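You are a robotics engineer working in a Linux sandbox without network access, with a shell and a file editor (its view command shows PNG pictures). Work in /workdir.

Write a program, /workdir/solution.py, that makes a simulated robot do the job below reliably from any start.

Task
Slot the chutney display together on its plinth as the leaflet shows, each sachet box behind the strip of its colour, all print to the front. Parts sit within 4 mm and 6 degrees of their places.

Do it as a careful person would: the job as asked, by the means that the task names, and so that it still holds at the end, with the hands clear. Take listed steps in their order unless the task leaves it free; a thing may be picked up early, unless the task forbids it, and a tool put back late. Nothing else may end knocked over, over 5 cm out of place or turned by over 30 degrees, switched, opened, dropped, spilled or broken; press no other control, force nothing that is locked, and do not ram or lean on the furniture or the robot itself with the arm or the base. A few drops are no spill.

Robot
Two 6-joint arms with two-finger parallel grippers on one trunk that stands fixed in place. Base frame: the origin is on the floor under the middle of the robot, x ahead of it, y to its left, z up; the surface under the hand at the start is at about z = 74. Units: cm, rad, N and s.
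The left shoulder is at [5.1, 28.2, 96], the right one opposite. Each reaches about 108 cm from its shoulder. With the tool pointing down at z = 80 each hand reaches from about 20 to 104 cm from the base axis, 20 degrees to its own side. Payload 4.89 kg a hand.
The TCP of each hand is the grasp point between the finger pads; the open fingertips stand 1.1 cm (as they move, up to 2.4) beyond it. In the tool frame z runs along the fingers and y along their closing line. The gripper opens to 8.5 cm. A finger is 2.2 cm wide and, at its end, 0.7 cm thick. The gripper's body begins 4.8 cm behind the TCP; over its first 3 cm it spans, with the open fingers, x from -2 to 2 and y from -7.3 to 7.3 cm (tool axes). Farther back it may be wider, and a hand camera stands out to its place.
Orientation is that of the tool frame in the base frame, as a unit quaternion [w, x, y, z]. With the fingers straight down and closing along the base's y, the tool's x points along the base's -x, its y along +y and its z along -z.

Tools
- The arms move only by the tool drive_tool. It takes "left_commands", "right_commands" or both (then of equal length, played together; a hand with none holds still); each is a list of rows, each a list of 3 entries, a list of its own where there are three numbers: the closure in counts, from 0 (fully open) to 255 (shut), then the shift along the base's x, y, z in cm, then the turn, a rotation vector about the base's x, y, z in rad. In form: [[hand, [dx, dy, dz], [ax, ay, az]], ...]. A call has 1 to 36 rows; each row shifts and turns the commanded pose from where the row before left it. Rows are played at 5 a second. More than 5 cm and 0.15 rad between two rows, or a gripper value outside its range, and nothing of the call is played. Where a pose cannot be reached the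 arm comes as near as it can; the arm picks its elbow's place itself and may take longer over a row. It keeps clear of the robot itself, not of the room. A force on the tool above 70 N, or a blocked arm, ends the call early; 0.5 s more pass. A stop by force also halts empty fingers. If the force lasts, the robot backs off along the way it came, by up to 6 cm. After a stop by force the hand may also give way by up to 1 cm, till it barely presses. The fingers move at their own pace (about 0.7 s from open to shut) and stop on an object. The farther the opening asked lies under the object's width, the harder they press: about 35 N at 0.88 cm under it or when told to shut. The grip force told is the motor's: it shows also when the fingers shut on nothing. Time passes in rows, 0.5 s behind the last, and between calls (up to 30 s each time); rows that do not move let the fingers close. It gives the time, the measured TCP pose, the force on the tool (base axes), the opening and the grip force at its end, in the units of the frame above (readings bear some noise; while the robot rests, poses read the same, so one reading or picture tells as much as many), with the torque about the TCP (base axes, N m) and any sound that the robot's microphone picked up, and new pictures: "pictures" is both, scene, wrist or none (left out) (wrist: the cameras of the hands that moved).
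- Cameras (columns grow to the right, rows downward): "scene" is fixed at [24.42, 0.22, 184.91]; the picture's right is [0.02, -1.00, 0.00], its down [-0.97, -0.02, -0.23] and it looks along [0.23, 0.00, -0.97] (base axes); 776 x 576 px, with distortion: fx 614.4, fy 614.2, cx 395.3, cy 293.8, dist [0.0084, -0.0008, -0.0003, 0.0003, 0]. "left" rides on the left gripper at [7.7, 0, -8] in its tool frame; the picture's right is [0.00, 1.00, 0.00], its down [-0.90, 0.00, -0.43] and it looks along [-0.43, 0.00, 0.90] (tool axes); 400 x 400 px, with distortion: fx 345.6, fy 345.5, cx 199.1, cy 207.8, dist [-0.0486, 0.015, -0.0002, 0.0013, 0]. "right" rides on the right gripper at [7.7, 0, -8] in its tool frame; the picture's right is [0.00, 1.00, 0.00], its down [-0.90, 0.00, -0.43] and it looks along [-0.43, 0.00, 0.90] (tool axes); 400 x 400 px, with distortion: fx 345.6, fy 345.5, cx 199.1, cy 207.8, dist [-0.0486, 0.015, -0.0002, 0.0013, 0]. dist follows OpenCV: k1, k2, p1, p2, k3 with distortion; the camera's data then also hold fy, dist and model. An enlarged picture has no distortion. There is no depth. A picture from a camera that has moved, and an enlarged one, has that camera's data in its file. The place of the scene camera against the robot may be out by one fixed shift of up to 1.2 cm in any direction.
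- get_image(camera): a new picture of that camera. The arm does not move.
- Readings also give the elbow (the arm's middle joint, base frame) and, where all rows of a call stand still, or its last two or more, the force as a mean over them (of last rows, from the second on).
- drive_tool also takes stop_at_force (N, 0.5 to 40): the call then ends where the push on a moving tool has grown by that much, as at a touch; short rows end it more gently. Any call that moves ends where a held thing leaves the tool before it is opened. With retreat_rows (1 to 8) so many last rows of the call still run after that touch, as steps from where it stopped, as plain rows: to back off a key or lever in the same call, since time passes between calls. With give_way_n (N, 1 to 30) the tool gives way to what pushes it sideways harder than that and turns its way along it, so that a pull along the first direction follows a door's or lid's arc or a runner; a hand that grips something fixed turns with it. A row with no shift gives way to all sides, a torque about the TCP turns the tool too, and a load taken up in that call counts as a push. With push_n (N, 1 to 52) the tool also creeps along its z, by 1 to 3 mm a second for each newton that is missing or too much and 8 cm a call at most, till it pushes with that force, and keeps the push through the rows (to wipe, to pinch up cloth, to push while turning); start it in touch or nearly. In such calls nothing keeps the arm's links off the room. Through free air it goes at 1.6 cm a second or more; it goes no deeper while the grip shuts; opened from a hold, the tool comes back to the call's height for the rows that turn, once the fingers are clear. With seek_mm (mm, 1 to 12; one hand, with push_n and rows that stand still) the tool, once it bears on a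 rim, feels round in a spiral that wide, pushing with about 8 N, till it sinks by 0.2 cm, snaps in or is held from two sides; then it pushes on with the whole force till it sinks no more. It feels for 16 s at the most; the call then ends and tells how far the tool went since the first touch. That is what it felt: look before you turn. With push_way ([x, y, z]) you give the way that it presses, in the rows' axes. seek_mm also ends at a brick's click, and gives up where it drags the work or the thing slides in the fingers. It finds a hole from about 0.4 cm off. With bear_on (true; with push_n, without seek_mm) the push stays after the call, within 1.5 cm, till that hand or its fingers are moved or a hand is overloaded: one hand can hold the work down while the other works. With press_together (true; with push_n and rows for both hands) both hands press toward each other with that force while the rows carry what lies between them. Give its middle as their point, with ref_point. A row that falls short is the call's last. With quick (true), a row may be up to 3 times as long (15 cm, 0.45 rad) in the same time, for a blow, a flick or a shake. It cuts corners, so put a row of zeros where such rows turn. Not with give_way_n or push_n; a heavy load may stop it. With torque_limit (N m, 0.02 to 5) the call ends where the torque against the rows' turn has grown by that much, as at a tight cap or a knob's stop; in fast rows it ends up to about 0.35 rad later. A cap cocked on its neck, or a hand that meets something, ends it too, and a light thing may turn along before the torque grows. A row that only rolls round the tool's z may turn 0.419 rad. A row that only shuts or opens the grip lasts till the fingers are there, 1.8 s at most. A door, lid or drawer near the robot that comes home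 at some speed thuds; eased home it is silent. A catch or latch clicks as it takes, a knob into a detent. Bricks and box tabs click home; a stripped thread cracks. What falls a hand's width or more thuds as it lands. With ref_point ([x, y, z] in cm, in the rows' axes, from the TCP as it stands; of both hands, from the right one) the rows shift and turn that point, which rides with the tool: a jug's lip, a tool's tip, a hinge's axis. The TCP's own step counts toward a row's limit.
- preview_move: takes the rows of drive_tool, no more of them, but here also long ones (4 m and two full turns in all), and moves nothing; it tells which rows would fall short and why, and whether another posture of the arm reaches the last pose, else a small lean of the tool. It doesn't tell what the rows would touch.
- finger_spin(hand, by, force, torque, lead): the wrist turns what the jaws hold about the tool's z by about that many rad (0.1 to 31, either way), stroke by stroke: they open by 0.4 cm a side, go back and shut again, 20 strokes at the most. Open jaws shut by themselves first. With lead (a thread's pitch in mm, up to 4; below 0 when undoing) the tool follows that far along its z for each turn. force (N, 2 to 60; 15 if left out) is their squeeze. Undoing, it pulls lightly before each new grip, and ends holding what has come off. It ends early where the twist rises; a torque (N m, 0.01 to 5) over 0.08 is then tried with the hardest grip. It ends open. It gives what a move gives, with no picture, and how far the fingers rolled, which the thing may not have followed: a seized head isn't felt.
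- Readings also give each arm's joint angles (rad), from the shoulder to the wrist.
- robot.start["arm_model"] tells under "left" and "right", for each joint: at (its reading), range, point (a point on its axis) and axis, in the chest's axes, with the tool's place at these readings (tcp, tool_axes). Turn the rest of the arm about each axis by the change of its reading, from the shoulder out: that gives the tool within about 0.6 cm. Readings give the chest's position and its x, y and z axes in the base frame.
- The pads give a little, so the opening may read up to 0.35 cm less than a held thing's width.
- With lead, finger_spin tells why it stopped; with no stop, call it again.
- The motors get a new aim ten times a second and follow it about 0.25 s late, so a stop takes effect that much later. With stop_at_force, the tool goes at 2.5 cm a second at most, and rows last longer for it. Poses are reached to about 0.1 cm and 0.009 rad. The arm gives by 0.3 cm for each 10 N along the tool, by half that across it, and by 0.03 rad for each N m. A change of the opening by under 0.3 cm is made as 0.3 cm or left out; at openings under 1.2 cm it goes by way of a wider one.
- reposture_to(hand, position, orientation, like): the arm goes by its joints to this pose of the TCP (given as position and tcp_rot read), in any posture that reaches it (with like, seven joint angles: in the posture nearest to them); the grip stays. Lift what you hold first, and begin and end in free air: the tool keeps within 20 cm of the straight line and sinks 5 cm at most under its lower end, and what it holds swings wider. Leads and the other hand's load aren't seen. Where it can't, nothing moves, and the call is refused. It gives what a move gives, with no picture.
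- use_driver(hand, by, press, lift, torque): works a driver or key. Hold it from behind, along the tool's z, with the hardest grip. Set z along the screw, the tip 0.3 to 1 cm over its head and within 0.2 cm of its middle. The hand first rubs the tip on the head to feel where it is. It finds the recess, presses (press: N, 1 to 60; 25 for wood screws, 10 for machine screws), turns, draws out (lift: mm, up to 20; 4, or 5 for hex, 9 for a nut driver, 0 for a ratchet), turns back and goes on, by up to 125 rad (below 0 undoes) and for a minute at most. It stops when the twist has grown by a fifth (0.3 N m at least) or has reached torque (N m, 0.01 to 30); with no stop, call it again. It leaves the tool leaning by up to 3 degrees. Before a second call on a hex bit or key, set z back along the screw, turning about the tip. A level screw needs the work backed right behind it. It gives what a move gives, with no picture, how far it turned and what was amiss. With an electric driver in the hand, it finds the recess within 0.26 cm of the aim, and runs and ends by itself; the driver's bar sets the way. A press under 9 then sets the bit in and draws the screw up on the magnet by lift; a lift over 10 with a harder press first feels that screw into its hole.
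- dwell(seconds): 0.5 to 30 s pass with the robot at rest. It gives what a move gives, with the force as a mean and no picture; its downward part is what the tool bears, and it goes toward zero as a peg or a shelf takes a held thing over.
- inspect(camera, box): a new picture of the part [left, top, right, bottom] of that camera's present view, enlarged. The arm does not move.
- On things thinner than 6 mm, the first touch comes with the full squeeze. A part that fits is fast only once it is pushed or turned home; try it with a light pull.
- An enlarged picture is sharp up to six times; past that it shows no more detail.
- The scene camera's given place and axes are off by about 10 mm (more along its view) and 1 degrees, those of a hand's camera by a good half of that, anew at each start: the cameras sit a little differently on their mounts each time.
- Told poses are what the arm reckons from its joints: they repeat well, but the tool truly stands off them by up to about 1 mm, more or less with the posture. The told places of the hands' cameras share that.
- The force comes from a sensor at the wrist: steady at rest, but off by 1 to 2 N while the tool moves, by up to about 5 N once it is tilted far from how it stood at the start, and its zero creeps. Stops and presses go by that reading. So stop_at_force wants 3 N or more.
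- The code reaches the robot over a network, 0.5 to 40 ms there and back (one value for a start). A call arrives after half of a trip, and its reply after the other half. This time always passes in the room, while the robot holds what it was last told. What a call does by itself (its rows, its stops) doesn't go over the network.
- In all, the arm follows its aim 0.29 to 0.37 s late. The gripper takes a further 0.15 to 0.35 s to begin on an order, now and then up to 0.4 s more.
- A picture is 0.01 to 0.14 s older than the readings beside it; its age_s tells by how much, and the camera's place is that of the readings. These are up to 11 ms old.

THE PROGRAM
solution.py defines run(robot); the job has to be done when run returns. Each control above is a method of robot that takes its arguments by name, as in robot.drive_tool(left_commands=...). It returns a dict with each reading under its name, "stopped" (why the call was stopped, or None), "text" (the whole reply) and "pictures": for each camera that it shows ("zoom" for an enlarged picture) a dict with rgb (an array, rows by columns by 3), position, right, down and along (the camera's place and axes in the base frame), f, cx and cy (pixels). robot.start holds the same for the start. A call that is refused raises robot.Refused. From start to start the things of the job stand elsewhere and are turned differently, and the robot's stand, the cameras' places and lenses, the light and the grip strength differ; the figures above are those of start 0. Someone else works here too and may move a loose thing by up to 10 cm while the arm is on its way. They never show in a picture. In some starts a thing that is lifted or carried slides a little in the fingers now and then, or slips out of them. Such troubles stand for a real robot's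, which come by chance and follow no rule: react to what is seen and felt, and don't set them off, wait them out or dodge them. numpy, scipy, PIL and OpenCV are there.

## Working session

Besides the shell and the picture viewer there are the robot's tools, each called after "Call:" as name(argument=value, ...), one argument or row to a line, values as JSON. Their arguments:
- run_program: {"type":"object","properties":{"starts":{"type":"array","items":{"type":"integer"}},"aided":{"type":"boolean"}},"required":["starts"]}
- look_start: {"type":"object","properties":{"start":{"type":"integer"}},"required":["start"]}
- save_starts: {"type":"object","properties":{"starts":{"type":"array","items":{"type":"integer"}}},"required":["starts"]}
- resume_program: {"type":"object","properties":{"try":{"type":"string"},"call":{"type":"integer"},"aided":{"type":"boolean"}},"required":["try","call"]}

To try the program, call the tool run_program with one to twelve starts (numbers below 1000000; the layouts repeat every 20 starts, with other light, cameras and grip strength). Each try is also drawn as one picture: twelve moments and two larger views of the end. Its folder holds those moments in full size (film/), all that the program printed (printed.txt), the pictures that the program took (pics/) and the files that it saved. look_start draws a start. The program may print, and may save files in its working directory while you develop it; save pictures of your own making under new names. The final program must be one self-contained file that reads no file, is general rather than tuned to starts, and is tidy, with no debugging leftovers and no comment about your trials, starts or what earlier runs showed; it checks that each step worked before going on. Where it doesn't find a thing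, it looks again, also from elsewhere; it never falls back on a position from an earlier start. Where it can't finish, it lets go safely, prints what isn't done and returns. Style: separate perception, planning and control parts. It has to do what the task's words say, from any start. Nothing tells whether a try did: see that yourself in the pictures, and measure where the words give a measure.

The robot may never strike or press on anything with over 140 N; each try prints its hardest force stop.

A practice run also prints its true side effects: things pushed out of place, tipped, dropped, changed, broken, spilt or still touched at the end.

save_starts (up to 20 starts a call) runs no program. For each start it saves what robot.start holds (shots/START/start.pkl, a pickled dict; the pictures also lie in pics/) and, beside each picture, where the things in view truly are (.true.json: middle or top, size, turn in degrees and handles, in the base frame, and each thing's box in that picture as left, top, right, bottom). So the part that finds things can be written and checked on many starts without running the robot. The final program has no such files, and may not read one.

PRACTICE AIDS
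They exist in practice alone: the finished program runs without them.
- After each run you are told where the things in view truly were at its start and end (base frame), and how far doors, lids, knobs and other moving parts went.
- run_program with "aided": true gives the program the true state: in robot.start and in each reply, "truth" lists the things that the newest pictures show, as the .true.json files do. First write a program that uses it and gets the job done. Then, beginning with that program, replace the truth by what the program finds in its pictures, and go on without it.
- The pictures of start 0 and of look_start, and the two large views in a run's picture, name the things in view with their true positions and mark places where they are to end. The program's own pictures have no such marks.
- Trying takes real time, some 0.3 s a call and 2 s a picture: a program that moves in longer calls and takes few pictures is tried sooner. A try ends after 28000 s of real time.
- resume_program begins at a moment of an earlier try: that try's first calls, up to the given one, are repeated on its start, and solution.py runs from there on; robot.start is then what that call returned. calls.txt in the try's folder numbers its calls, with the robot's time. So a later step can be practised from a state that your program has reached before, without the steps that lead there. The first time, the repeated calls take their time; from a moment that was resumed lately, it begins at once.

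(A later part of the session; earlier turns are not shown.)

View /tmp/m.png

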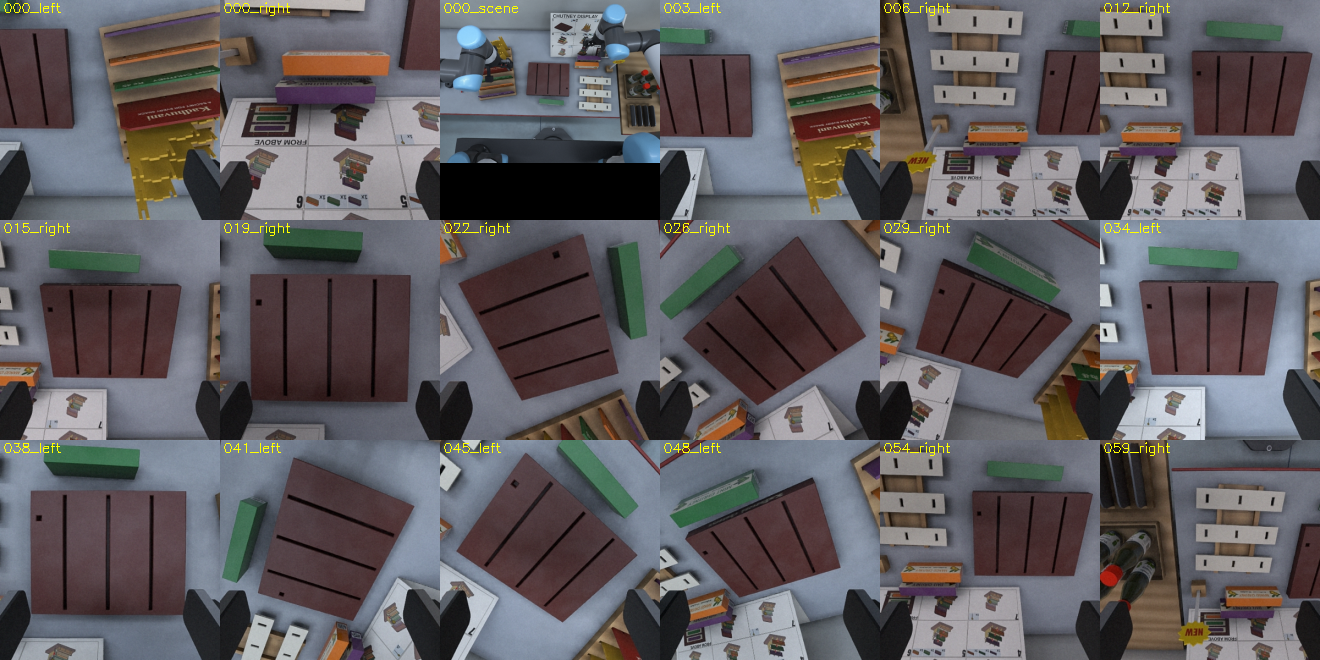

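```bash
cd /workdir && cat build.sh && wc -l src/*.py && cat src/00_head.py src/10_geometry.py src/20_kit.py
```

```text
#!/bin/bash
# build.sh dev  -> solution.py with logging;  build.sh final -> clean solution.py;  always dev/sol.py (clean)
cd /workdir; cat src/[0-9]*.py | grep -v '#DEV$' > dev/sol.py
if [ "$1" = dev ]; then cat src/[0-9]*.py dev/tail.py > solution.py; fi
if [ "$1" = final ]; then cp dev/sol.py solution.py; fi
python3 -m py_compile dev/sol.py solution.py
   19 src/00_head.py
  190 src/10_geometry.py
  129 src/20_kit.py
  483 src/30_perception.py
  152 src/40_planning.py
  110 src/50_control.py
  367 src/60_job.py
 1450 total
"""Slots the chutney display together on its plinth.

The file has these parts:
  geometry    rigid transforms and extruded solids
  kit         the shapes of the parts, and their places as the leaflet shows them
  perception  finding parts in the hand cameras' pictures and fitting their edges
  planning    grasps, viewpoints and routes
  control     the two arms
  job         the leaflet's steps, each of them checked

Lengths are in cm, angles in rad and forces in N. A pose is a 4 x 4 matrix.
"""
import functools
import itertools
from dataclasses import dataclass

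import cv2
import numpy as np
from scipy.spatial.transform import Rotation


# ======================================================================================
# Geometry
# ======================================================================================

UP = np.array([0.0, 0.0, 1.0])


def unit(vector):
    return np.asarray(vector, float) / np.linalg.norm(vector)


def wrap(angle):
    return (angle + np.pi) % (2 * np.pi) - np.pi


def pose(position=(0, 0, 0), turn=(0, 0, 0)):
    """The pose with this position and this rotation vector."""
    T = np.eye(4)
    T[:3, :3] = Rotation.from_rotvec(turn).as_matrix()
    T[:3, 3] = position
    return T


def pose_from_axes(position, x, y, z):
    T = np.eye(4)
    T[:3] = np.column_stack([x, y, z, position])
    return T


def upright(x, y, z, yaw=0.0):
    return pose((x, y, z), (0, 0, yaw))


def inverse(T):
    inv = np.eye(4)
    inv[:3, :3] = T[:3, :3].T
    inv[:3, 3] = -T[:3, :3].T @ T[:3, 3]
    return inv


def apply(T, points):
    return np.asarray(points, float) @ T[:3, :3].T + T[:3, 3]


def turn_of(T):
    return Rotation.from_matrix(T[:3, :3]).as_rotvec()


def yaw_of(T):
    return np.arctan2(T[1, 0], T[0, 0])


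def shifted(T, shift):
    """The pose moved along the base's axes."""
    return pose(shift) @ T


def raised(T, height):
    return shifted(T, height * UP)


def difference(A, B):
    """Shift and turn that lead from pose A to pose B, in A's axes."""
    D = inverse(A) @ B
    return np.r_[D[:3, 3], turn_of(D)]


def rectangle(a0, a1, b0, b1):
    return [(a0, b0), (a1, b0), (a1, b1), (a0, b1)]


class Prism:
    """A flat outline with holes, extruded along one axis from low to high.

    The outline's two coordinates are the other two axes, in their order.
    """

    CELL = 0.04

    def __init__(self, outline, axis, low, high, holes=()):
        self.axis, self.low, self.high = axis, low, high
        self.plane = [k for k in range(3) if k != axis]
        self.rings = [self._wound(outline, 1)] + [self._wound(hole, -1) for hole in holes]
        self.origin = self.rings[0].min(0)
        self.lower = self._lift(self.origin, low)
        self.upper = self._lift(self.rings[0].max(0), high)
        cells = [np.round((ring - self.origin) / self.CELL).astype(np.int32) for ring in self.rings]
        mask = np.zeros(cells[0].max(0)[::-1] + 1, np.uint8)
        cv2.fillPoly(mask, cells, 1)
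        self.mask = cv2.erode(mask, np.ones((5, 5), np.uint8), borderValue=0).astype(bool)

    @staticmethod
    def _wound(ring, sense):
        ring = np.array(ring, float)
        area = cv2.contourArea(ring.astype(np.float32), oriented=True)
        return ring if area * sense > 0 else ring[::-1]

    def _lift(self, flat, level):
        point = np.zeros(3)
        point[self.plane] = flat
        point[self.axis] = level
        return point

    def edges(self):
        """Yields each edge's two ends and the outward normals of the faces that meet there."""
        cap = self._lift((0, 0), 1)
        for ring in self.rings:
            sides = np.roll(ring, -1, axis=0) - ring
            normals = [self._lift(unit((b, -a)), 0) for a, b in sides]
            for k, (corner, side) in enumerate(zip(ring, sides)):
                for level, normal in ((self.low, -cap), (self.high, cap)):
                    yield self._lift(corner, level), self._lift(corner + side, level), normal, normals[k]
                yield self._lift(corner, self.low), self._lift(corner, self.high), normals[k - 1], normals[k]

    def hides(self, points, eye):
        """For each point, whether the solid lies between it and the eye."""
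        rays = eye - points
        rays[np.abs(rays) < 1e-9] = 1e-9
        t0 = (self.lower + self.CELL - points) / rays
        t1 = (self.upper - self.CELL - points) / rays
        enter = np.maximum(np.minimum(t0, t1).max(1), 0)
        leave = np.minimum(np.maximum(t0, t1).min(1), 1)
        hidden = leave > enter
        if hidden.any():
            t = enter[hidden, None] + (leave - enter)[hidden, None] * np.linspace(0, 1, 24)
            along = points[hidden, None] + t[..., None] * rays[hidden, None]
            cells = np.round((along[..., self.plane] - self.origin) / self.CELL).astype(int)
            hidden[hidden] = self.mask[cells[..., 1], cells[..., 0]].any(1)
        return hidden

    def distance(self, points):
        """How far each point lies outside the solid; 0 for points within it."""
        flat, ring = points[:, self.plane], self.rings[0]
        sides = np.roll(ring, -1, axis=0) - ring
        offsets = flat[:, None] - ring
        share = np.clip((offsets * sides).sum(2) / (sides ** 2).sum(1), 0, 1)
        across = np.linalg.norm(offsets - share[..., None] * sides, axis=2).min(1)
        cells = np.clip(np.round((flat - self.origin) / self.CELL).astype(int), 0, np.array(self.mask.shape[::-1]) - 1)
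        across[self.mask[cells[:, 1], cells[:, 0]]] = 0
        level = points[:, self.axis]
        return np.hypot(across, np.maximum(0, np.maximum(self.low - level, level - self.high)))


class Shape:
    """Prisms, with points strung along their edges.

    marks are further edges on their faces. Edges lower than plain_from are left out, and those
    lower than painted_from need not show the part's colour. The anchor is a point near the top that does. print_area is the printed
    rectangle (x and z ranges) of the face towards -y.
    """

    def __init__(self, prisms, spacing=0.5, marks=(), plain_from=-np.inf, painted_from=-np.inf, anchor=None, print_area=None):
        self.prisms, self.print_area = prisms, print_area
        self.lower = np.min([prism.lower for prism in prisms], axis=0)
        self.upper = np.max([prism.upper for prism in prisms], axis=0)
        self.centre = (self.lower + self.upper) / 2
        self.radius = np.linalg.norm(self.upper - self.centre)
        self.corners = np.array(list(itertools.product(*zip(self.lower, self.upper))))
        self.anchor = np.array(anchor or (*self.centre[:2], self.upper[2]), float)
        rows = []
        for a, b, first, second in itertools.chain(marks, *(prism.edges() for prism in prisms)):
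            length = np.linalg.norm(b - a)
            if length > 0.3 and max(a[2], b[2]) > plain_from:
                count = max(1, round(length / spacing))
                for k in range(count):
                    rows.append((a + (b - a) * (k + 0.5) / count, (b - a) / length, first, second))
        self.points, self.tangents, self.first, self.second = np.array(rows).transpose(1, 0, 2)
        self.painted = self.points[:, 2] > painted_from

    def hides(self, points, eye):
        return np.any([prism.hides(points, eye) for prism in self.prisms], axis=0)

    def distance(self, points):
        return np.min([prism.distance(points) for prism in self.prisms], axis=0)


def block(x, y, z):
    """A cuboid, given by its ranges along the three axes."""
    return Prism(rectangle(*x, *y), 2, *z)


def gap(first, at, second, other_at):
    """The least distance between two shapes at these poses."""
    T = inverse(other_at) @ at
    apart = np.linalg.norm(apply(T, first.centre) - second.centre) - first.radius - second.radius
    if apart > 3:
        return apart
    return min(second.distance(apply(T, first.points)).min(), first.distance(apply(inverse(T), second.points)).min())


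# ======================================================================================
# The kit
# ======================================================================================
# A part's frame has its origin in the middle of its foot, x along its length and z up.
# Print faces -y. So in the plinth's frame x runs to the onlooker's right and y to the back.

BOARD = 0.5                      # thickness of ribs, treads, strips and header
PLINTH_TOP = 2.5
GROOVE_FLOOR = 0.5
RIB_PLACES = (-7.5, 0.0, 7.5)    # along the plinth's x
STEP_FRONTS = (-9.9, -3.9, 2.1)  # along a rib
STEP_HEIGHTS = (5.9, 10.4, 14.9)
NOTCH_BEHIND, NOTCH_DEPTH = 0.9, 1.5
TAB_BEHIND = 3.6
POST_MIDDLE, POST_TOP, POST_NOTCH_DEPTH = 9.0, 18.9, 2.0
STRIP_SLOT, HEADER_SLOT = 2.2, 2.0
FLAG_HOLE = (12.0, -6.0)


def notch(middle, level, depth):
    """A stretch of outline with a notch whose mouth is chamfered; depth is signed."""
    half, bevel = 0.3, 0.12
    inner = level + np.sign(depth) * bevel
    return [(middle - half - bevel, level), (middle - half, inner), (middle - half, level + depth),
            (middle + half, level + depth), (middle + half, inner), (middle + half + bevel, level)]


def rib_shape():
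    outline = [(9.9, 0), (-9.9, 0)]
    for front, height in zip(STEP_FRONTS, STEP_HEIGHTS):
        tab = front + TAB_BEHIND
        outline += [(front, height)] + notch(front + NOTCH_BEHIND, height, -NOTCH_DEPTH)
        outline += [(tab - 0.9, height), (tab - 0.9, height + 0.35), (tab - 0.75, height + 0.5),
                    (tab + 0.75, height + 0.5), (tab + 0.9, height + 0.35), (tab + 0.9, height),
                    (front + 6, height)]
    outline += [(8.1, POST_TOP)] + notch(POST_MIDDLE, POST_TOP, -POST_NOTCH_DEPTH) + [(9.9, POST_TOP)]
    return Shape([Prism(outline, 1, -BOARD / 2, BOARD / 2)], anchor=(4.2, 0, 14.6))


def slotted_shape(height, slot, print_from, corner=0.0):
    outline = [(-10.5, 0)] + [p for x in RIB_PLACES for p in notch(x, 0, slot)] + [(10.5, 0)]
    if corner:
        outline += [(10.5, height - corner), (10.5 - corner, height),
                    (corner - 10.5, height), (-10.5, height - corner)]
    else:
        outline += [(10.5, height), (-10.5, height)]
    return Shape([Prism(outline, 1, -BOARD / 2, BOARD / 2)], print_area=(-8.5, 8.5, print_from, height - 0.7))


def tread_shape():
    holes = [rectangle(x - 0.33, x + 0.33, -0.98, 0.98) for x in RIB_PLACES]
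    return Shape([Prism(rectangle(-10, 10, -2.3, 2.3), 2, 0, BOARD, holes)], anchor=(1.5, 0, BOARD))


def plinth_shape():
    x, y = FLAG_HOLE
    mouths = [rectangle(g - 0.36, g + 0.36, -10.0, 10.0) for g in RIB_PLACES]
    mouths.append(rectangle(x - 0.52, x + 0.52, y - 0.52, y + 0.52))
    level = PLINTH_TOP - 0.03
    marks = [(np.r_[ring[k - 1], level], np.r_[ring[k], level], UP, UP) for ring in mouths for k in range(4)]
    return Shape([block((-13.5, 13.5), (-10.8, 10.8), (0, PLINTH_TOP))], 0.7, marks, anchor=(2, 0, PLINTH_TOP))


def flag_shape():
    angles = np.arange(24) * np.pi / 12
    radii = np.where(np.arange(24) % 2, 2.7, 3.4)
    star = np.column_stack([radii * np.sin(angles), 18.0 + radii * np.cos(angles)])
    return Shape([Prism(star, 1, -0.7, -0.4), block((-0.4, 0.4), (-0.4, 0.4), (0, 18.4))],
                 painted_from=14.5, anchor=(0, -0.55, 20.2), print_area=(-1.8, 1.8, 17.0, 19.0))


PLINTH = plinth_shape()
RIB = rib_shape()
TREAD = tread_shape()
STRIP = slotted_shape(6.0, STRIP_SLOT, print_from=3.0)
HEADER = slotted_shape(13.0, HEADER_SLOT, print_from=7.0, corner=1.5)
BOX = Shape([block((-7.5, 7.5), (-1.4, 1.4), (0, 5.6))], plain_from=0.1, painted_from=5.5,
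            print_area=(-6.5, 6.5, 2.5, 5.0))
FLAG = flag_shape()


@dataclass(frozen=True, eq=False)
class Kind:
    """What is common to parts of one shape, and how they are handled."""
    shape: Shape
    rest: float       # height of its foot over the table where it is stored
    grip: tuple       # where the fingertips go; a negative x is mirrored to the side away from the camera
    width: float      # between the pads
    squeeze: float    # how far under that width the fingers are sent
    entry: float      # how high over its place it may first touch the display
    push: float       # the force at which setting it down is stopped


RIBS = Kind(RIB, 0.6, (3.3, 0, 11.6), BOARD, BOARD, 2.0, 12)
TREADS = Kind(TREAD, 1.4, (-2.6, 0, -0.4), 4.6, 0.45, 0.6, 9)
STRIPS = Kind(STRIP, 0.6, (0, 0, 4.55), BOARD, BOARD, 3.7, 10)
BOXES = Kind(BOX, 0.0, (0, 0, 3.9), 2.8, 0.25, 2.3, 5)
HEADERS = Kind(HEADER, 0.6, (0, 0, 9.7), BOARD, BOARD, 4.0, 10)
FLAGS = Kind(FLAG, 0.55, (0, -0.15, 15.8), 1.1, 0.9, 2.0, 8)


@dataclass(frozen=True, eq=False)
class Part:
    name: str
    kind: Kind
    colour: str
    place: np.ndarray  # in the plinth's frame


def leaflet_steps():
    """The parts in the leaflet's order."""
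    tiers = [(name, colour, front, GROOVE_FLOOR + height) for name, colour, front, height
             in zip(("lowest", "middle", "top"), ("orange", "green", "purple"), STEP_FRONTS, STEP_HEIGHTS)]
    parts = [Part(f"{name} rib", RIBS, "gold", upright(x, 0, GROOVE_FLOOR, np.pi / 2))
             for name, x in zip(("left", "middle", "right"), RIB_PLACES)]
    parts += [Part(f"{name} tread", TREADS, "cream", upright(0, y + TAB_BEHIND, z)) for name, _, y, z in tiers]
    parts += [Part(f"{colour} strip", STRIPS, colour, upright(0, y + NOTCH_BEHIND, z - NOTCH_DEPTH - STRIP_SLOT))
              for _, colour, y, z in tiers]
    parts += [Part(f"{colour} box", BOXES, colour, upright(0, y + TAB_BEHIND, z + BOARD)) for _, colour, y, z in tiers]
    header_foot = GROOVE_FLOOR + POST_TOP - POST_NOTCH_DEPTH - HEADER_SLOT
    parts.append(Part("header", HEADERS, "red", upright(0, POST_MIDDLE, header_foot)))
    parts.append(Part("flag", FLAGS, "yellow", upright(*FLAG_HOLE, GROOVE_FLOOR)))
    return parts


PARTS = leaflet_steps()
HALF_TURN = upright(0, 0, 0, np.pi)
```

```bash
cd /workdir && cat src/30_perception.py
```

```text
# ======================================================================================
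# Perception
# ======================================================================================

# Ranges of hue (degrees) and saturation, once the table top is balanced to grey.
COLOURS = {
    "maroon": (-6, 18, 0.26, 0.56),
    "red": (-4, 14, 0.50, 1.1),
    "orange": (17, 30, 0.57, 1.1),
    "gold": (35, 52, 0.58, 1.1),
    "yellow": (43, 60, 0.66, 1.1),
    "green": (72, 155, 0.20, 1.1),
    "purple": (275, 345, 0.15, 1.1),
    "cream": (22, 62, 0.085, 0.27),
}
MIN_CONTRAST = 0.06
PIXEL_NOISE = 0.8


def table_tint(rgb):
    """The commonest nearly grey colour in a picture of the table."""
    pixels = rgb[::4, ::4].reshape(-1, 3) + 1.0
    pixels = pixels[(pixels.min(1) > 40) & (pixels.max(1) < 250)]
    chroma = np.log(pixels / pixels[:, [1]])
    middle = np.array([-0.05, 0.0, 0.1])
    for radius in (0.25, 0.15, 0.1, 0.07):
        distance = np.linalg.norm(chroma - middle, axis=1)
        middle = np.median(chroma[distance <= max(radius, np.percentile(distance, 5))], axis=0)
    return np.exp(middle)


def colour_likeness(hsv, colour):
    hue_from, hue_to, sat_from, sat_to = COLOURS[colour]
    hue, saturation, value = cv2.split(hsv)
    hue_off = np.abs((hue - (hue_from + hue_to) / 2 + 180) % 360 - 180) - (hue_to - hue_from) / 2
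    sat_off = np.maximum((sat_from - saturation) / (0.3 * sat_from), (saturation - sat_to) / 0.1)
    return np.clip(0.5 - hue_off / 8, 0, 1) * np.clip(0.5 - sat_off, 0, 1) * np.clip(value / 8 - 1, 0, 1)


def sample(image, pixels):
    """The image's values at an array (rows, columns, 2) of pixels."""
    pixels = pixels.astype(np.float32)
    return cv2.remap(image, pixels[..., 0], pixels[..., 1], cv2.INTER_CUBIC, borderMode=cv2.BORDER_REPLICATE)


def disc(radius):
    return cv2.getStructuringElement(cv2.MORPH_ELLIPSE, (2 * radius + 1,) * 2)


class Joint:
    """One link in a chain of poses. With a spread (3 shifts, 3 turns) a fit may change it."""

    def __init__(self, T, spread=None):
        self.T = T.copy()
        self.loosen(spread)

    def loosen(self, spread):
        """Takes the present value as what is expected, give or take the spread."""
        self.prior = self.T.copy()
        self.spread = None if spread is None else np.maximum(np.array(spread, float), 1e-5)


def chain_pose(chain):
    T = np.eye(4)
    for joint in chain:
        T = T @ joint.T
    return T


class Body:
    """A shape of one colour at the end of a chain of poses."""

    def __init__(self, shape, colour, *chain):
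        self.shape, self.colour, self.chain = shape, colour, chain

    @property
    def pose(self):
        return chain_pose(self.chain)

    @property
    def centre(self):
        return apply(self.pose, self.shape.centre)

    @property
    def corners(self):
        return apply(self.pose, self.shape.corners)


class View:
    """A picture of a hand camera. Its chain is the told pose and the error of the mount.

    The screens are the robot's own parts that may stand in the picture.
    """

    def __init__(self, picture, mount, screens=(), tint=(1, 1, 1)):
        self.focal = np.array([picture["f"], picture.get("fy", picture["f"])])
        self.middle = np.array([picture["cx"], picture["cy"]])
        self.lens = np.array([[self.focal[0], 0, self.middle[0]], [0, self.focal[1], self.middle[1]], [0, 0, 1]])
        told = pose_from_axes(*(picture[key] for key in ("position", "right", "down", "along")))
        self.chain = (Joint(pose(told[:3, 3], turn_of(told))), mount)
        self.screens = list(screens)
        image = cv2.GaussianBlur(picture["rgb"].astype(np.float32), (0, 0), 0.6) / np.float32(tint)
        self.size = np.array(image.shape[1::-1])
        if "dist" in picture:
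            maps = cv2.initUndistortRectifyMap(self.lens, np.array(picture["dist"], float), None, self.lens,
                                               image.shape[1::-1], cv2.CV_32FC1)
            image = np.maximum(sample(image, np.dstack(maps)), 0)
        self.image = image
        self.hsv = cv2.cvtColor(cv2.GaussianBlur(image, (0, 0), 0.7), cv2.COLOR_RGB2HSV)
        self._likeness = {}

    @property
    def pose(self):
        return chain_pose(self.chain)

    @property
    def eye(self):
        return self.pose[:3, 3]

    def project(self, points):
        """Pixels of points in the base frame."""
        local = apply(inverse(self.pose), points)
        return self.middle + self.focal * local[..., :2] / np.maximum(local[..., 2:], 0.1)

    def cast(self, pixels, height):
        """The points at this height that the pixels show."""
        rays = np.column_stack([(pixels - self.middle) / self.focal, np.ones(len(pixels))]) @ self.pose[:3, :3].T
        return self.eye + rays * (height - self.eye[2]) / np.minimum(rays[:, 2:], -0.05)

    def frames(self, pixels, margin=3):
        return np.all((pixels > margin) & (pixels < self.size - 1 - margin), axis=-1)

    def sees(self, points, bodies=()):
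        """Which points are in the picture with neither a gripper nor one of the bodies before them."""
        seen = self.frames(self.project(points))
        for body in list(bodies) + self.screens:
            if seen.any():
                back = inverse(body.pose)
                seen[seen] = ~body.shape.hides(apply(back, points[seen]), apply(back, self.eye))
        return seen

    def likeness(self, colour):
        """How well each pixel fits the colour, from 0 to 1."""
        if colour not in self._likeness:
            self._likeness[colour] = colour_likeness(self.hsv, colour)
        return self._likeness[colour]


def facing_edges(shape, eye, focal):
    """Which edge points face an eye given in the shape's frame, and which of them are on the outline."""
    to_eye = eye - shape.points
    distance = np.linalg.norm(to_eye, axis=1)
    to_eye /= distance[:, None]
    facing = np.column_stack([(normal * to_eye).sum(1) for normal in (shape.first, shape.second)])
    outline = facing.min(1) <= 0
    keep = (facing.max(1) > 0) & (np.abs((shape.tangents * to_eye).sum(1)) < 0.96)
    # A crease beside a face seen edge-on cannot be told from the outline next to it.
    return keep & (outline | (facing.min(1) > 1.5 * distance / focal / BOARD)), outline


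class Matches:
    """A body's visible edge points in one view, each paired with an edge found in the picture."""

    STEP = 0.5

    def __init__(self, view, body, scene, reach):
        self.view, self.body = view, body
        shape, T = body.shape, body.pose
        points = apply(T, shape.points)
        keep, outline = facing_edges(shape, apply(inverse(T), view.eye), view.focal[0])
        keep[keep] = view.sees(points[keep], [body] + [other for other in scene if other is not body])
        self.count = int(keep.sum())
        self.local = shape.points[keep]
        self.found = np.zeros(self.count, bool)
        self.pixels = view.project(points[keep])
        along, outward = (view.project(apply(T, self.local + 0.05 * way[keep])) - self.pixels
                          for way in (shape.tangents, shape.first + shape.second))
        along /= np.maximum(np.linalg.norm(along, axis=1, keepdims=True), 1e-9)
        self.normals = along[:, ::-1] * (1, -1)
        self.normals[(self.normals * outward).sum(1) < 0] *= -1
        if self.count:
            self._find_edges(along, outline[keep, None], shape.painted[keep, None], reach)

    def _find_edges(self, along, outline, painted, reach):
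        offsets = np.arange(-reach - 1.5, reach + 1.6, self.STEP)
        line = self.pixels[:, None] + offsets[:, None] * self.normals[:, None]
        profile = np.mean([sample(self.view.image, line + k * along[:, None]) for k in (-1.2, 0, 1.2)], axis=0)
        change = profile[:, 4:] - profile[:, :-4]
        slope = np.linalg.norm(change, axis=2) / (profile.mean(axis=(1, 2))[:, None] + 30)
        before, peak, after = slope[:, :-2], slope[:, 1:-1], slope[:, 2:]
        offsets, line = offsets[3:-3], line[:, 3:-3]
        inside, outside = (np.clip(sample(self.view.likeness(self.body.colour), line + k * self.normals[:, None]), 0, 1)
                           for k in (-2.2, 2.2))
        possible = ~painted | (np.where(outline, inside, np.maximum(inside, outside)) > 0.15)
        typical = np.where(outline, inside * (1 - outside), np.minimum(inside, outside))
        merit = peak / (peak + 0.2) * (0.5 + typical) * np.exp(-(offsets / reach) ** 2)
        merit *= possible & (peak >= before) & (peak > after) & (peak > MIN_CONTRAST)
        best = merit.argmax(1)
        at = np.arange(self.count), best
        self.found = merit[at] > 0
        bend = np.minimum(before[at] - 2 * peak[at] + after[at], -1e-9)
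        offset = offsets[best] + self.STEP * np.clip((before[at] - after[at]) / (2 * bend), -0.5, 0.5)
        self.pixels = self.pixels + offset[:, None] * self.normals
        self.trust = np.where(self.found, peak[at] / (peak[at] + 0.1), 0)

    def misfit(self, points=None):
        """How many pixels each edge point lies off its edge."""
        points = apply(self.body.pose, self.local) if points is None else points
        return ((self.view.project(points) - self.pixels) * self.normals).sum(1)

    @property
    def hits(self):
        return int((self.found & (np.abs(self.misfit()) < 1.2)).sum())

    def equations(self, columns, scale):
        """Normal equations for the free joints, with outliers weighed down."""
        points = apply(self.body.pose, self.local)
        misfit = self.misfit(points)
        slope = np.column_stack([(self.misfit(points + 0.01 * e) - misfit) / 0.01 for e in np.eye(3)])
        J = np.zeros((self.count, 6 * len(columns)))
        for chain, sign in ((self.body.chain, 1), (self.view.chain, -1)):
            for k, joint in enumerate(chain):
                if joint in columns:
                    F = chain_pose(chain[:k + 1])
                    turning = np.cross(points - F[:3, 3], slope)
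                    J[:, columns[joint]] += sign * np.hstack([slope @ F[:3, :3], turning @ F[:3, :3]])
        weight = self.trust / (1 + (misfit / scale) ** 2) ** 2 / PIXEL_NOISE ** 2
        return J.T @ (J * weight[:, None]), J.T @ (misfit * weight)


def fit(views, bodies, scene=(), reaches=(4, 3, 2, 2)):
    """Moves all free joints so that the bodies' edges lie on those in the views.

    Each round looks for edges within its reach, in pixels. The scene holds further bodies that
    may hide them. Returns the last round's matches.
    """
    chains = [thing.chain for thing in list(views) + list(bodies)]
    free = dict.fromkeys(joint for chain in chains for joint in chain if joint.spread is not None)
    columns = {joint: slice(6 * k, 6 * k + 6) for k, joint in enumerate(free)}
    scene = list(dict.fromkeys(list(bodies) + list(scene)))
    for reach in reaches:
        matches = [Matches(view, body, scene, reach) for view in views for body in bodies]
        for _ in range(3 if free else 0):
            H = np.diag(np.concatenate([joint.spread ** -2 for joint in free]))
            g = H @ np.concatenate([difference(joint.prior, joint.T) for joint in free])
            for match in matches:
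                if match.count:
                    dH, dg = match.equations(columns, 0.6 * reach)
                    H, g = H + dH, g + dg
            step = -np.linalg.solve(H, g)
            for joint, column in columns.items():
                joint.T = joint.T @ pose(*step[column].reshape(2, 3))
    return matches


def support(matches, body, view=None):
    """The share of the body's visible edge points that lie on edges, and their number."""
    own = [match for match in matches if match.body is body and view in (None, match.view)]
    hits = sum(match.hits for match in own)
    return hits / max(1, sum(match.count for match in own)), hits


def edge_maps(view, colour, slack):
    """For 8 directions, how near each pixel is to an edge of that direction beside the colour."""
    image = np.log(cv2.GaussianBlur(view.image, (0, 0), 0.8) + 25)
    gx, gy = (cv2.Sobel(image, cv2.CV_32F, *order) / 8 for order in ((1, 0), (0, 1)))
    xx, yy, xy = (gx * gx).sum(2), (gy * gy).sum(2), (gx * gy).sum(2)
    direction = np.arctan2(2 * xy, xx - yy) / 2
    strength = np.clip(np.sqrt(xx + yy) / 0.05 - 0.3, 0, 1) * cv2.dilate(view.likeness(colour), disc(3))
    maps = []
    for k in range(8):
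        response = cv2.GaussianBlur(strength * np.cos(direction - k * np.pi / 8) ** 12, (0, 0), 1.0)
        graded = (cv2.dilate(response, disc(slack)) + cv2.dilate(response, disc(slack // 2))) / 2
        maps.append(np.pad(graded, 1))
    return np.array(maps, np.float32)


def candidates(view, shape, colour, rest, slack=5, count=8):
    """Likely poses of a shape that lies like the pose `rest`, anywhere and turned any way."""
    anchor = apply(rest, shape.anchor)
    mask = cv2.morphologyEx((view.likeness(colour) > 0.4).astype(np.uint8), cv2.MORPH_OPEN, disc(1))
    spots = view.cast(np.argwhere(cv2.dilate(mask, disc(2))[::2, ::2])[:, ::-1] * 2.0, anchor[2])
    pitch = 0.12 * slack
    spots = np.unique(np.round(spots[:, :2] / pitch), axis=0) * pitch
    spots = spots[np.linalg.norm(spots - view.eye[:2], axis=1) < 55]
    maps = edge_maps(view, colour, slack)
    camera = view.lens @ inverse(view.pose)[:3]
    tiles = np.floor(spots / 10)
    found = []
    for tile in np.unique(tiles, axis=0):
        group = spots[(tiles == tile).all(1)]
        middle = group.mean(0)
        moves = ((group - middle) @ camera[:, :2].T).astype(np.float32)
        for yaw in np.arange(-np.pi, np.pi, 0.014 * slack):
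            T = upright(*middle, 0, yaw) @ shifted(rest, (-anchor[0], -anchor[1], 0))
            keep = facing_edges(shape, apply(inverse(T), view.eye), view.focal[0])[0] & shape.painted
            keep = np.flatnonzero(keep)
            keep = keep[np.linspace(0, len(keep) - 1, 60).astype(int)]
            points = apply(T, shape.points[keep])
            along = view.project(points + 0.05 * shape.tangents[keep] @ T[:3, :3].T) - view.project(points)
            bins = np.round(np.arctan2(-along[:, 0], along[:, 1]) * 8 / np.pi).astype(int) % 8
            rays = moves[:, None] + (points @ camera[:, :3].T + camera[:, 3]).astype(np.float32)
            pixels = np.clip(rays[..., :2] / np.maximum(rays[..., 2:], 1) + 1.5, 0, view.size + 1).astype(int)
            scores = maps[bins, pixels[..., 1], pixels[..., 0]].mean(1)
            for best in np.argsort(-scores)[:3]:
                found.append((scores[best], shifted(T, (*(group[best] - middle), 0))))
    poses = []
    for score, T in sorted(found, key=lambda entry: -entry[0]):
        if score < 0.2 or len(poses) == count:
            break
        if not any(same_spot(shape, T, other, 1.2) for other in poses):
            poses.append(T)
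    return poses


def same_spot(shape, first, second, margin):
    """Whether the shape fills the same room at both poses, whichever way round."""
    a, b = apply(first, shape.corners), apply(second, shape.corners)
    if shape is RIB:
        return np.linalg.norm(a - b, axis=1).max() < margin
    return np.linalg.norm(a[:, None] - b, axis=2).min(1).max() < margin


def coverage(view, body, scene):
    """The share of the body's visible painted surface near its edges that has its colour."""
    shape = body.shape
    rim, inward = shape.points[shape.painted], (shape.first + shape.second)[shape.painted]
    points = apply(body.pose, rim - 0.25 * inward)
    points = points[view.sees(points, [other for other in scene if other is not body])]
    if not len(points):
        return 0.0
    return float(np.mean(sample(cv2.dilate(view.likeness(body.colour), disc(1)), view.project(points)[None]) > 0.3))


def print_share(view, body, scene):
    """The share of print on the long face that the view sees, and whether that is the face towards -y.

    None where the view shows too little of either face.
    """
    x0, x1, z0, z1 = body.shape.print_area
    eye = apply(inverse(body.pose), view.eye) - (0, 0, (z0 + z1) / 2)
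    front = eye[1] < 0
    face = body.shape.prisms[0]
    x, z = np.meshgrid(np.linspace(x0, x1, 90), np.linspace(z0, z1, 14))
    y = face.lower[1] if front else face.upper[1]
    points = apply(body.pose, np.column_stack([x.ravel(), np.full(x.size, y), z.ravel()]))
    seen = view.sees(points, scene)
    if abs(eye[1]) < 0.22 * np.linalg.norm(eye) or seen.mean() < 0.4:
        return None
    colours = np.log(np.maximum(sample(view.image, view.project(points[seen])[None])[0], 0) + 10)
    chroma = colours - colours.mean(1, keepdims=True)
    plain = np.median(chroma, axis=0)
    odd = np.linalg.norm(chroma - plain, axis=1) > 0.05 + 0.3 * np.linalg.norm(plain)
    return float(odd.mean()), front


def lies_loose(shape):
    """How far a first guess at the pose of a part that stands somewhere may be out."""
    lean = 0.002 if shape in (TREAD, BOX) else 0.04
    return [1.0, 1.0, 0.08, lean, 0.02 if shape is FLAG else 0.002, 0.1]


def confirmed(views, matches, body, scene):
    """Whether each view bears the fitted body out by its edges and its colour."""
    for view in views:
        share, hits = support(matches, body, view)
        if share < 0.6 or hits < 15 or coverage(view, body, scene) < 0.72:
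            return False
    return True


def well_shown(view, body):
    """Whether most of the body is in the picture, and more of it than an edge."""
    shape = body.shape
    eye = unit(apply(inverse(body.pose), view.eye) - shape.centre)
    size = shape.upper - shape.lower
    breadth = np.abs(eye) @ (size.prod() / size) / size.max()
    return breadth > 1.2 and view.sees(apply(body.pose, shape.points[shape.painted])).mean() > 0.75


def find(view, kinds, scene):
    """The bodies that the view shows and that are not in the scene yet, the clearest first.

    kinds lists (shape, colour, resting pose, how many at the most).
    """
    guesses = {Body(shape, colour, Joint(T, lies_loose(shape))): most
               for shape, colour, rest, most in kinds for T in candidates(view, shape, colour, rest, count=8 * most)}
    found, rating = [], {}
    while True:
        known = list(scene) + found
        for guess in list(guesses):
            if guess not in rating:
                matches = fit([view], [guess], known, (7, 5, 3, 2))
                share, hits = support(matches, guess)
                good = hits > 35 and well_shown(view, guess) and confirmed([view], matches, guess, known)
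                rating[guess] = share * (1 - 10 / hits) if good else 0
            alike = sum(other.shape is guess.shape and other.colour == guess.colour for other in found)
            if alike >= guesses[guess] or any(overlaps(guess, other) for other in known):
                del guesses[guess]
        best = max(guesses, key=rating.get, default=None)
        if best is None or rating[best] < 0.68:
            return found
        found.append(best)
        rating = {guess: rating[guess] for guess in guesses if np.linalg.norm(guess.centre - best.centre) > 20}


def overlaps(first, second):
    """Whether two bodies claim the same room."""
    if np.linalg.norm(first.centre - second.centre) > first.shape.radius + second.shape.radius:
        return False
    points = apply(inverse(second.pose) @ first.pose, first.shape.points)
    return np.mean(second.shape.distance(points) < 0.6) > 0.15


def face_plinth_forward(view, plinth):
    """Turns the plinth's pose round if its flag hole shows at the opposite corner."""
    holes = np.array([[apply(plinth.pose @ turn, (FLAG_HOLE[0] + dx, FLAG_HOLE[1], PLINTH_TOP - 0.1))
                       for dx in (0, -2.2)] for turn in (np.eye(4), HALF_TURN)])
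    brightness = sample(view.hsv[..., 2], view.project(holes))
    darkening = np.where(view.sees(holes[:, 0]), brightness[:, 0] / np.maximum(brightness[:, 1], 1), 0.75)
    if darkening[1] < darkening[0]:
        plinth.chain[0].T = plinth.pose @ HALF_TURN


def calibrate(views, mount, plinth):
    """Fits a camera's mount and the plinth to views from all round. Returns whether they agree."""
    mount.loosen([0.8, 0.8, 1.5, 0.02, 0.02, 0.02])
    plinth.chain[0].loosen([2, 2, 0.5, 0.0005, 0.0005, 0.1])
    fit(views, [plinth], reaches=(30, 24, 18, 14, 10, 8, 6, 4, 3))
    for view in views:
        view.chain[0].loosen([0.04] * 3 + [0.0008] * 3)
    matches = fit(views, [plinth], reaches=(3, 2, 2))
    mount.loosen(None)
    return all(support(matches, plinth, view)[0] > 0.75 for view in views)


def find_plinth(view, table):
    """The plinth as a camera that is not calibrated yet shows it, or None."""
    rated = []
    for T in candidates(view, PLINTH, "maroon", upright(0, 0, table), slack=9, count=4):
        guess = Body(PLINTH, "maroon", Joint(T, [2, 2, 2, 0.02, 0.02, 0.1]))
        share, hits = support(fit([view], [guess], reaches=(16, 12, 8, 5, 3, 2)), guess)
        if share > 0.7 and hits > 150:
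            rated.append((share * hits, guess.pose))
    if not rated:
        return None
    T = max(rated, key=lambda entry: entry[0])[1]
    return Body(PLINTH, "maroon", Joint(upright(*T[:2, 3], table, yaw_of(T))))


def refit(views, bodies, scene, reaches):
    """Measures loose bodies anew. Returns those that the views bear out; the others keep their poses."""
    for body in bodies:
        body.chain[0].loosen(lies_loose(body.shape))
    matches = fit(views, bodies, scene, reaches)
    dump("refit", views, matches); log("   support", ["%.2f/%d/%.2f" % (*support(matches, b, v), coverage(v, b, scene)) for b in bodies for v in views])  #DEV
    found = [body for body in bodies if confirmed(views, matches, body, scene)]
    for body in bodies:
        if body not in found:
            body.chain[0].T = body.chain[0].prior
    return found


def face_print_forward(view, body, scene):
    """Turns the body's pose round if its print is on the face towards +y. Returns whether it could tell."""
    seen = print_share(view, body, scene)
    log("   print", seen)  #DEV
    if seen is None:
        return False
    share, front = seen
    if (share > 0.04) != front and body.shape is not FLAG:
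        body.chain[0].T = body.pose @ HALF_TURN
    return True


def sits(body, place):
    """Whether the body is at the place, well within what the job allows."""
    T = inverse(place) @ body.pose
    foot = body.shape.corners[body.shape.corners[:, 2] < 0.01]
    return (np.linalg.norm(T[:2, 3]) < 0.28 and np.abs(apply(T, foot)[:, 2]).max() < 0.28
            and np.linalg.norm(turn_of(T)) < np.radians(4))
```

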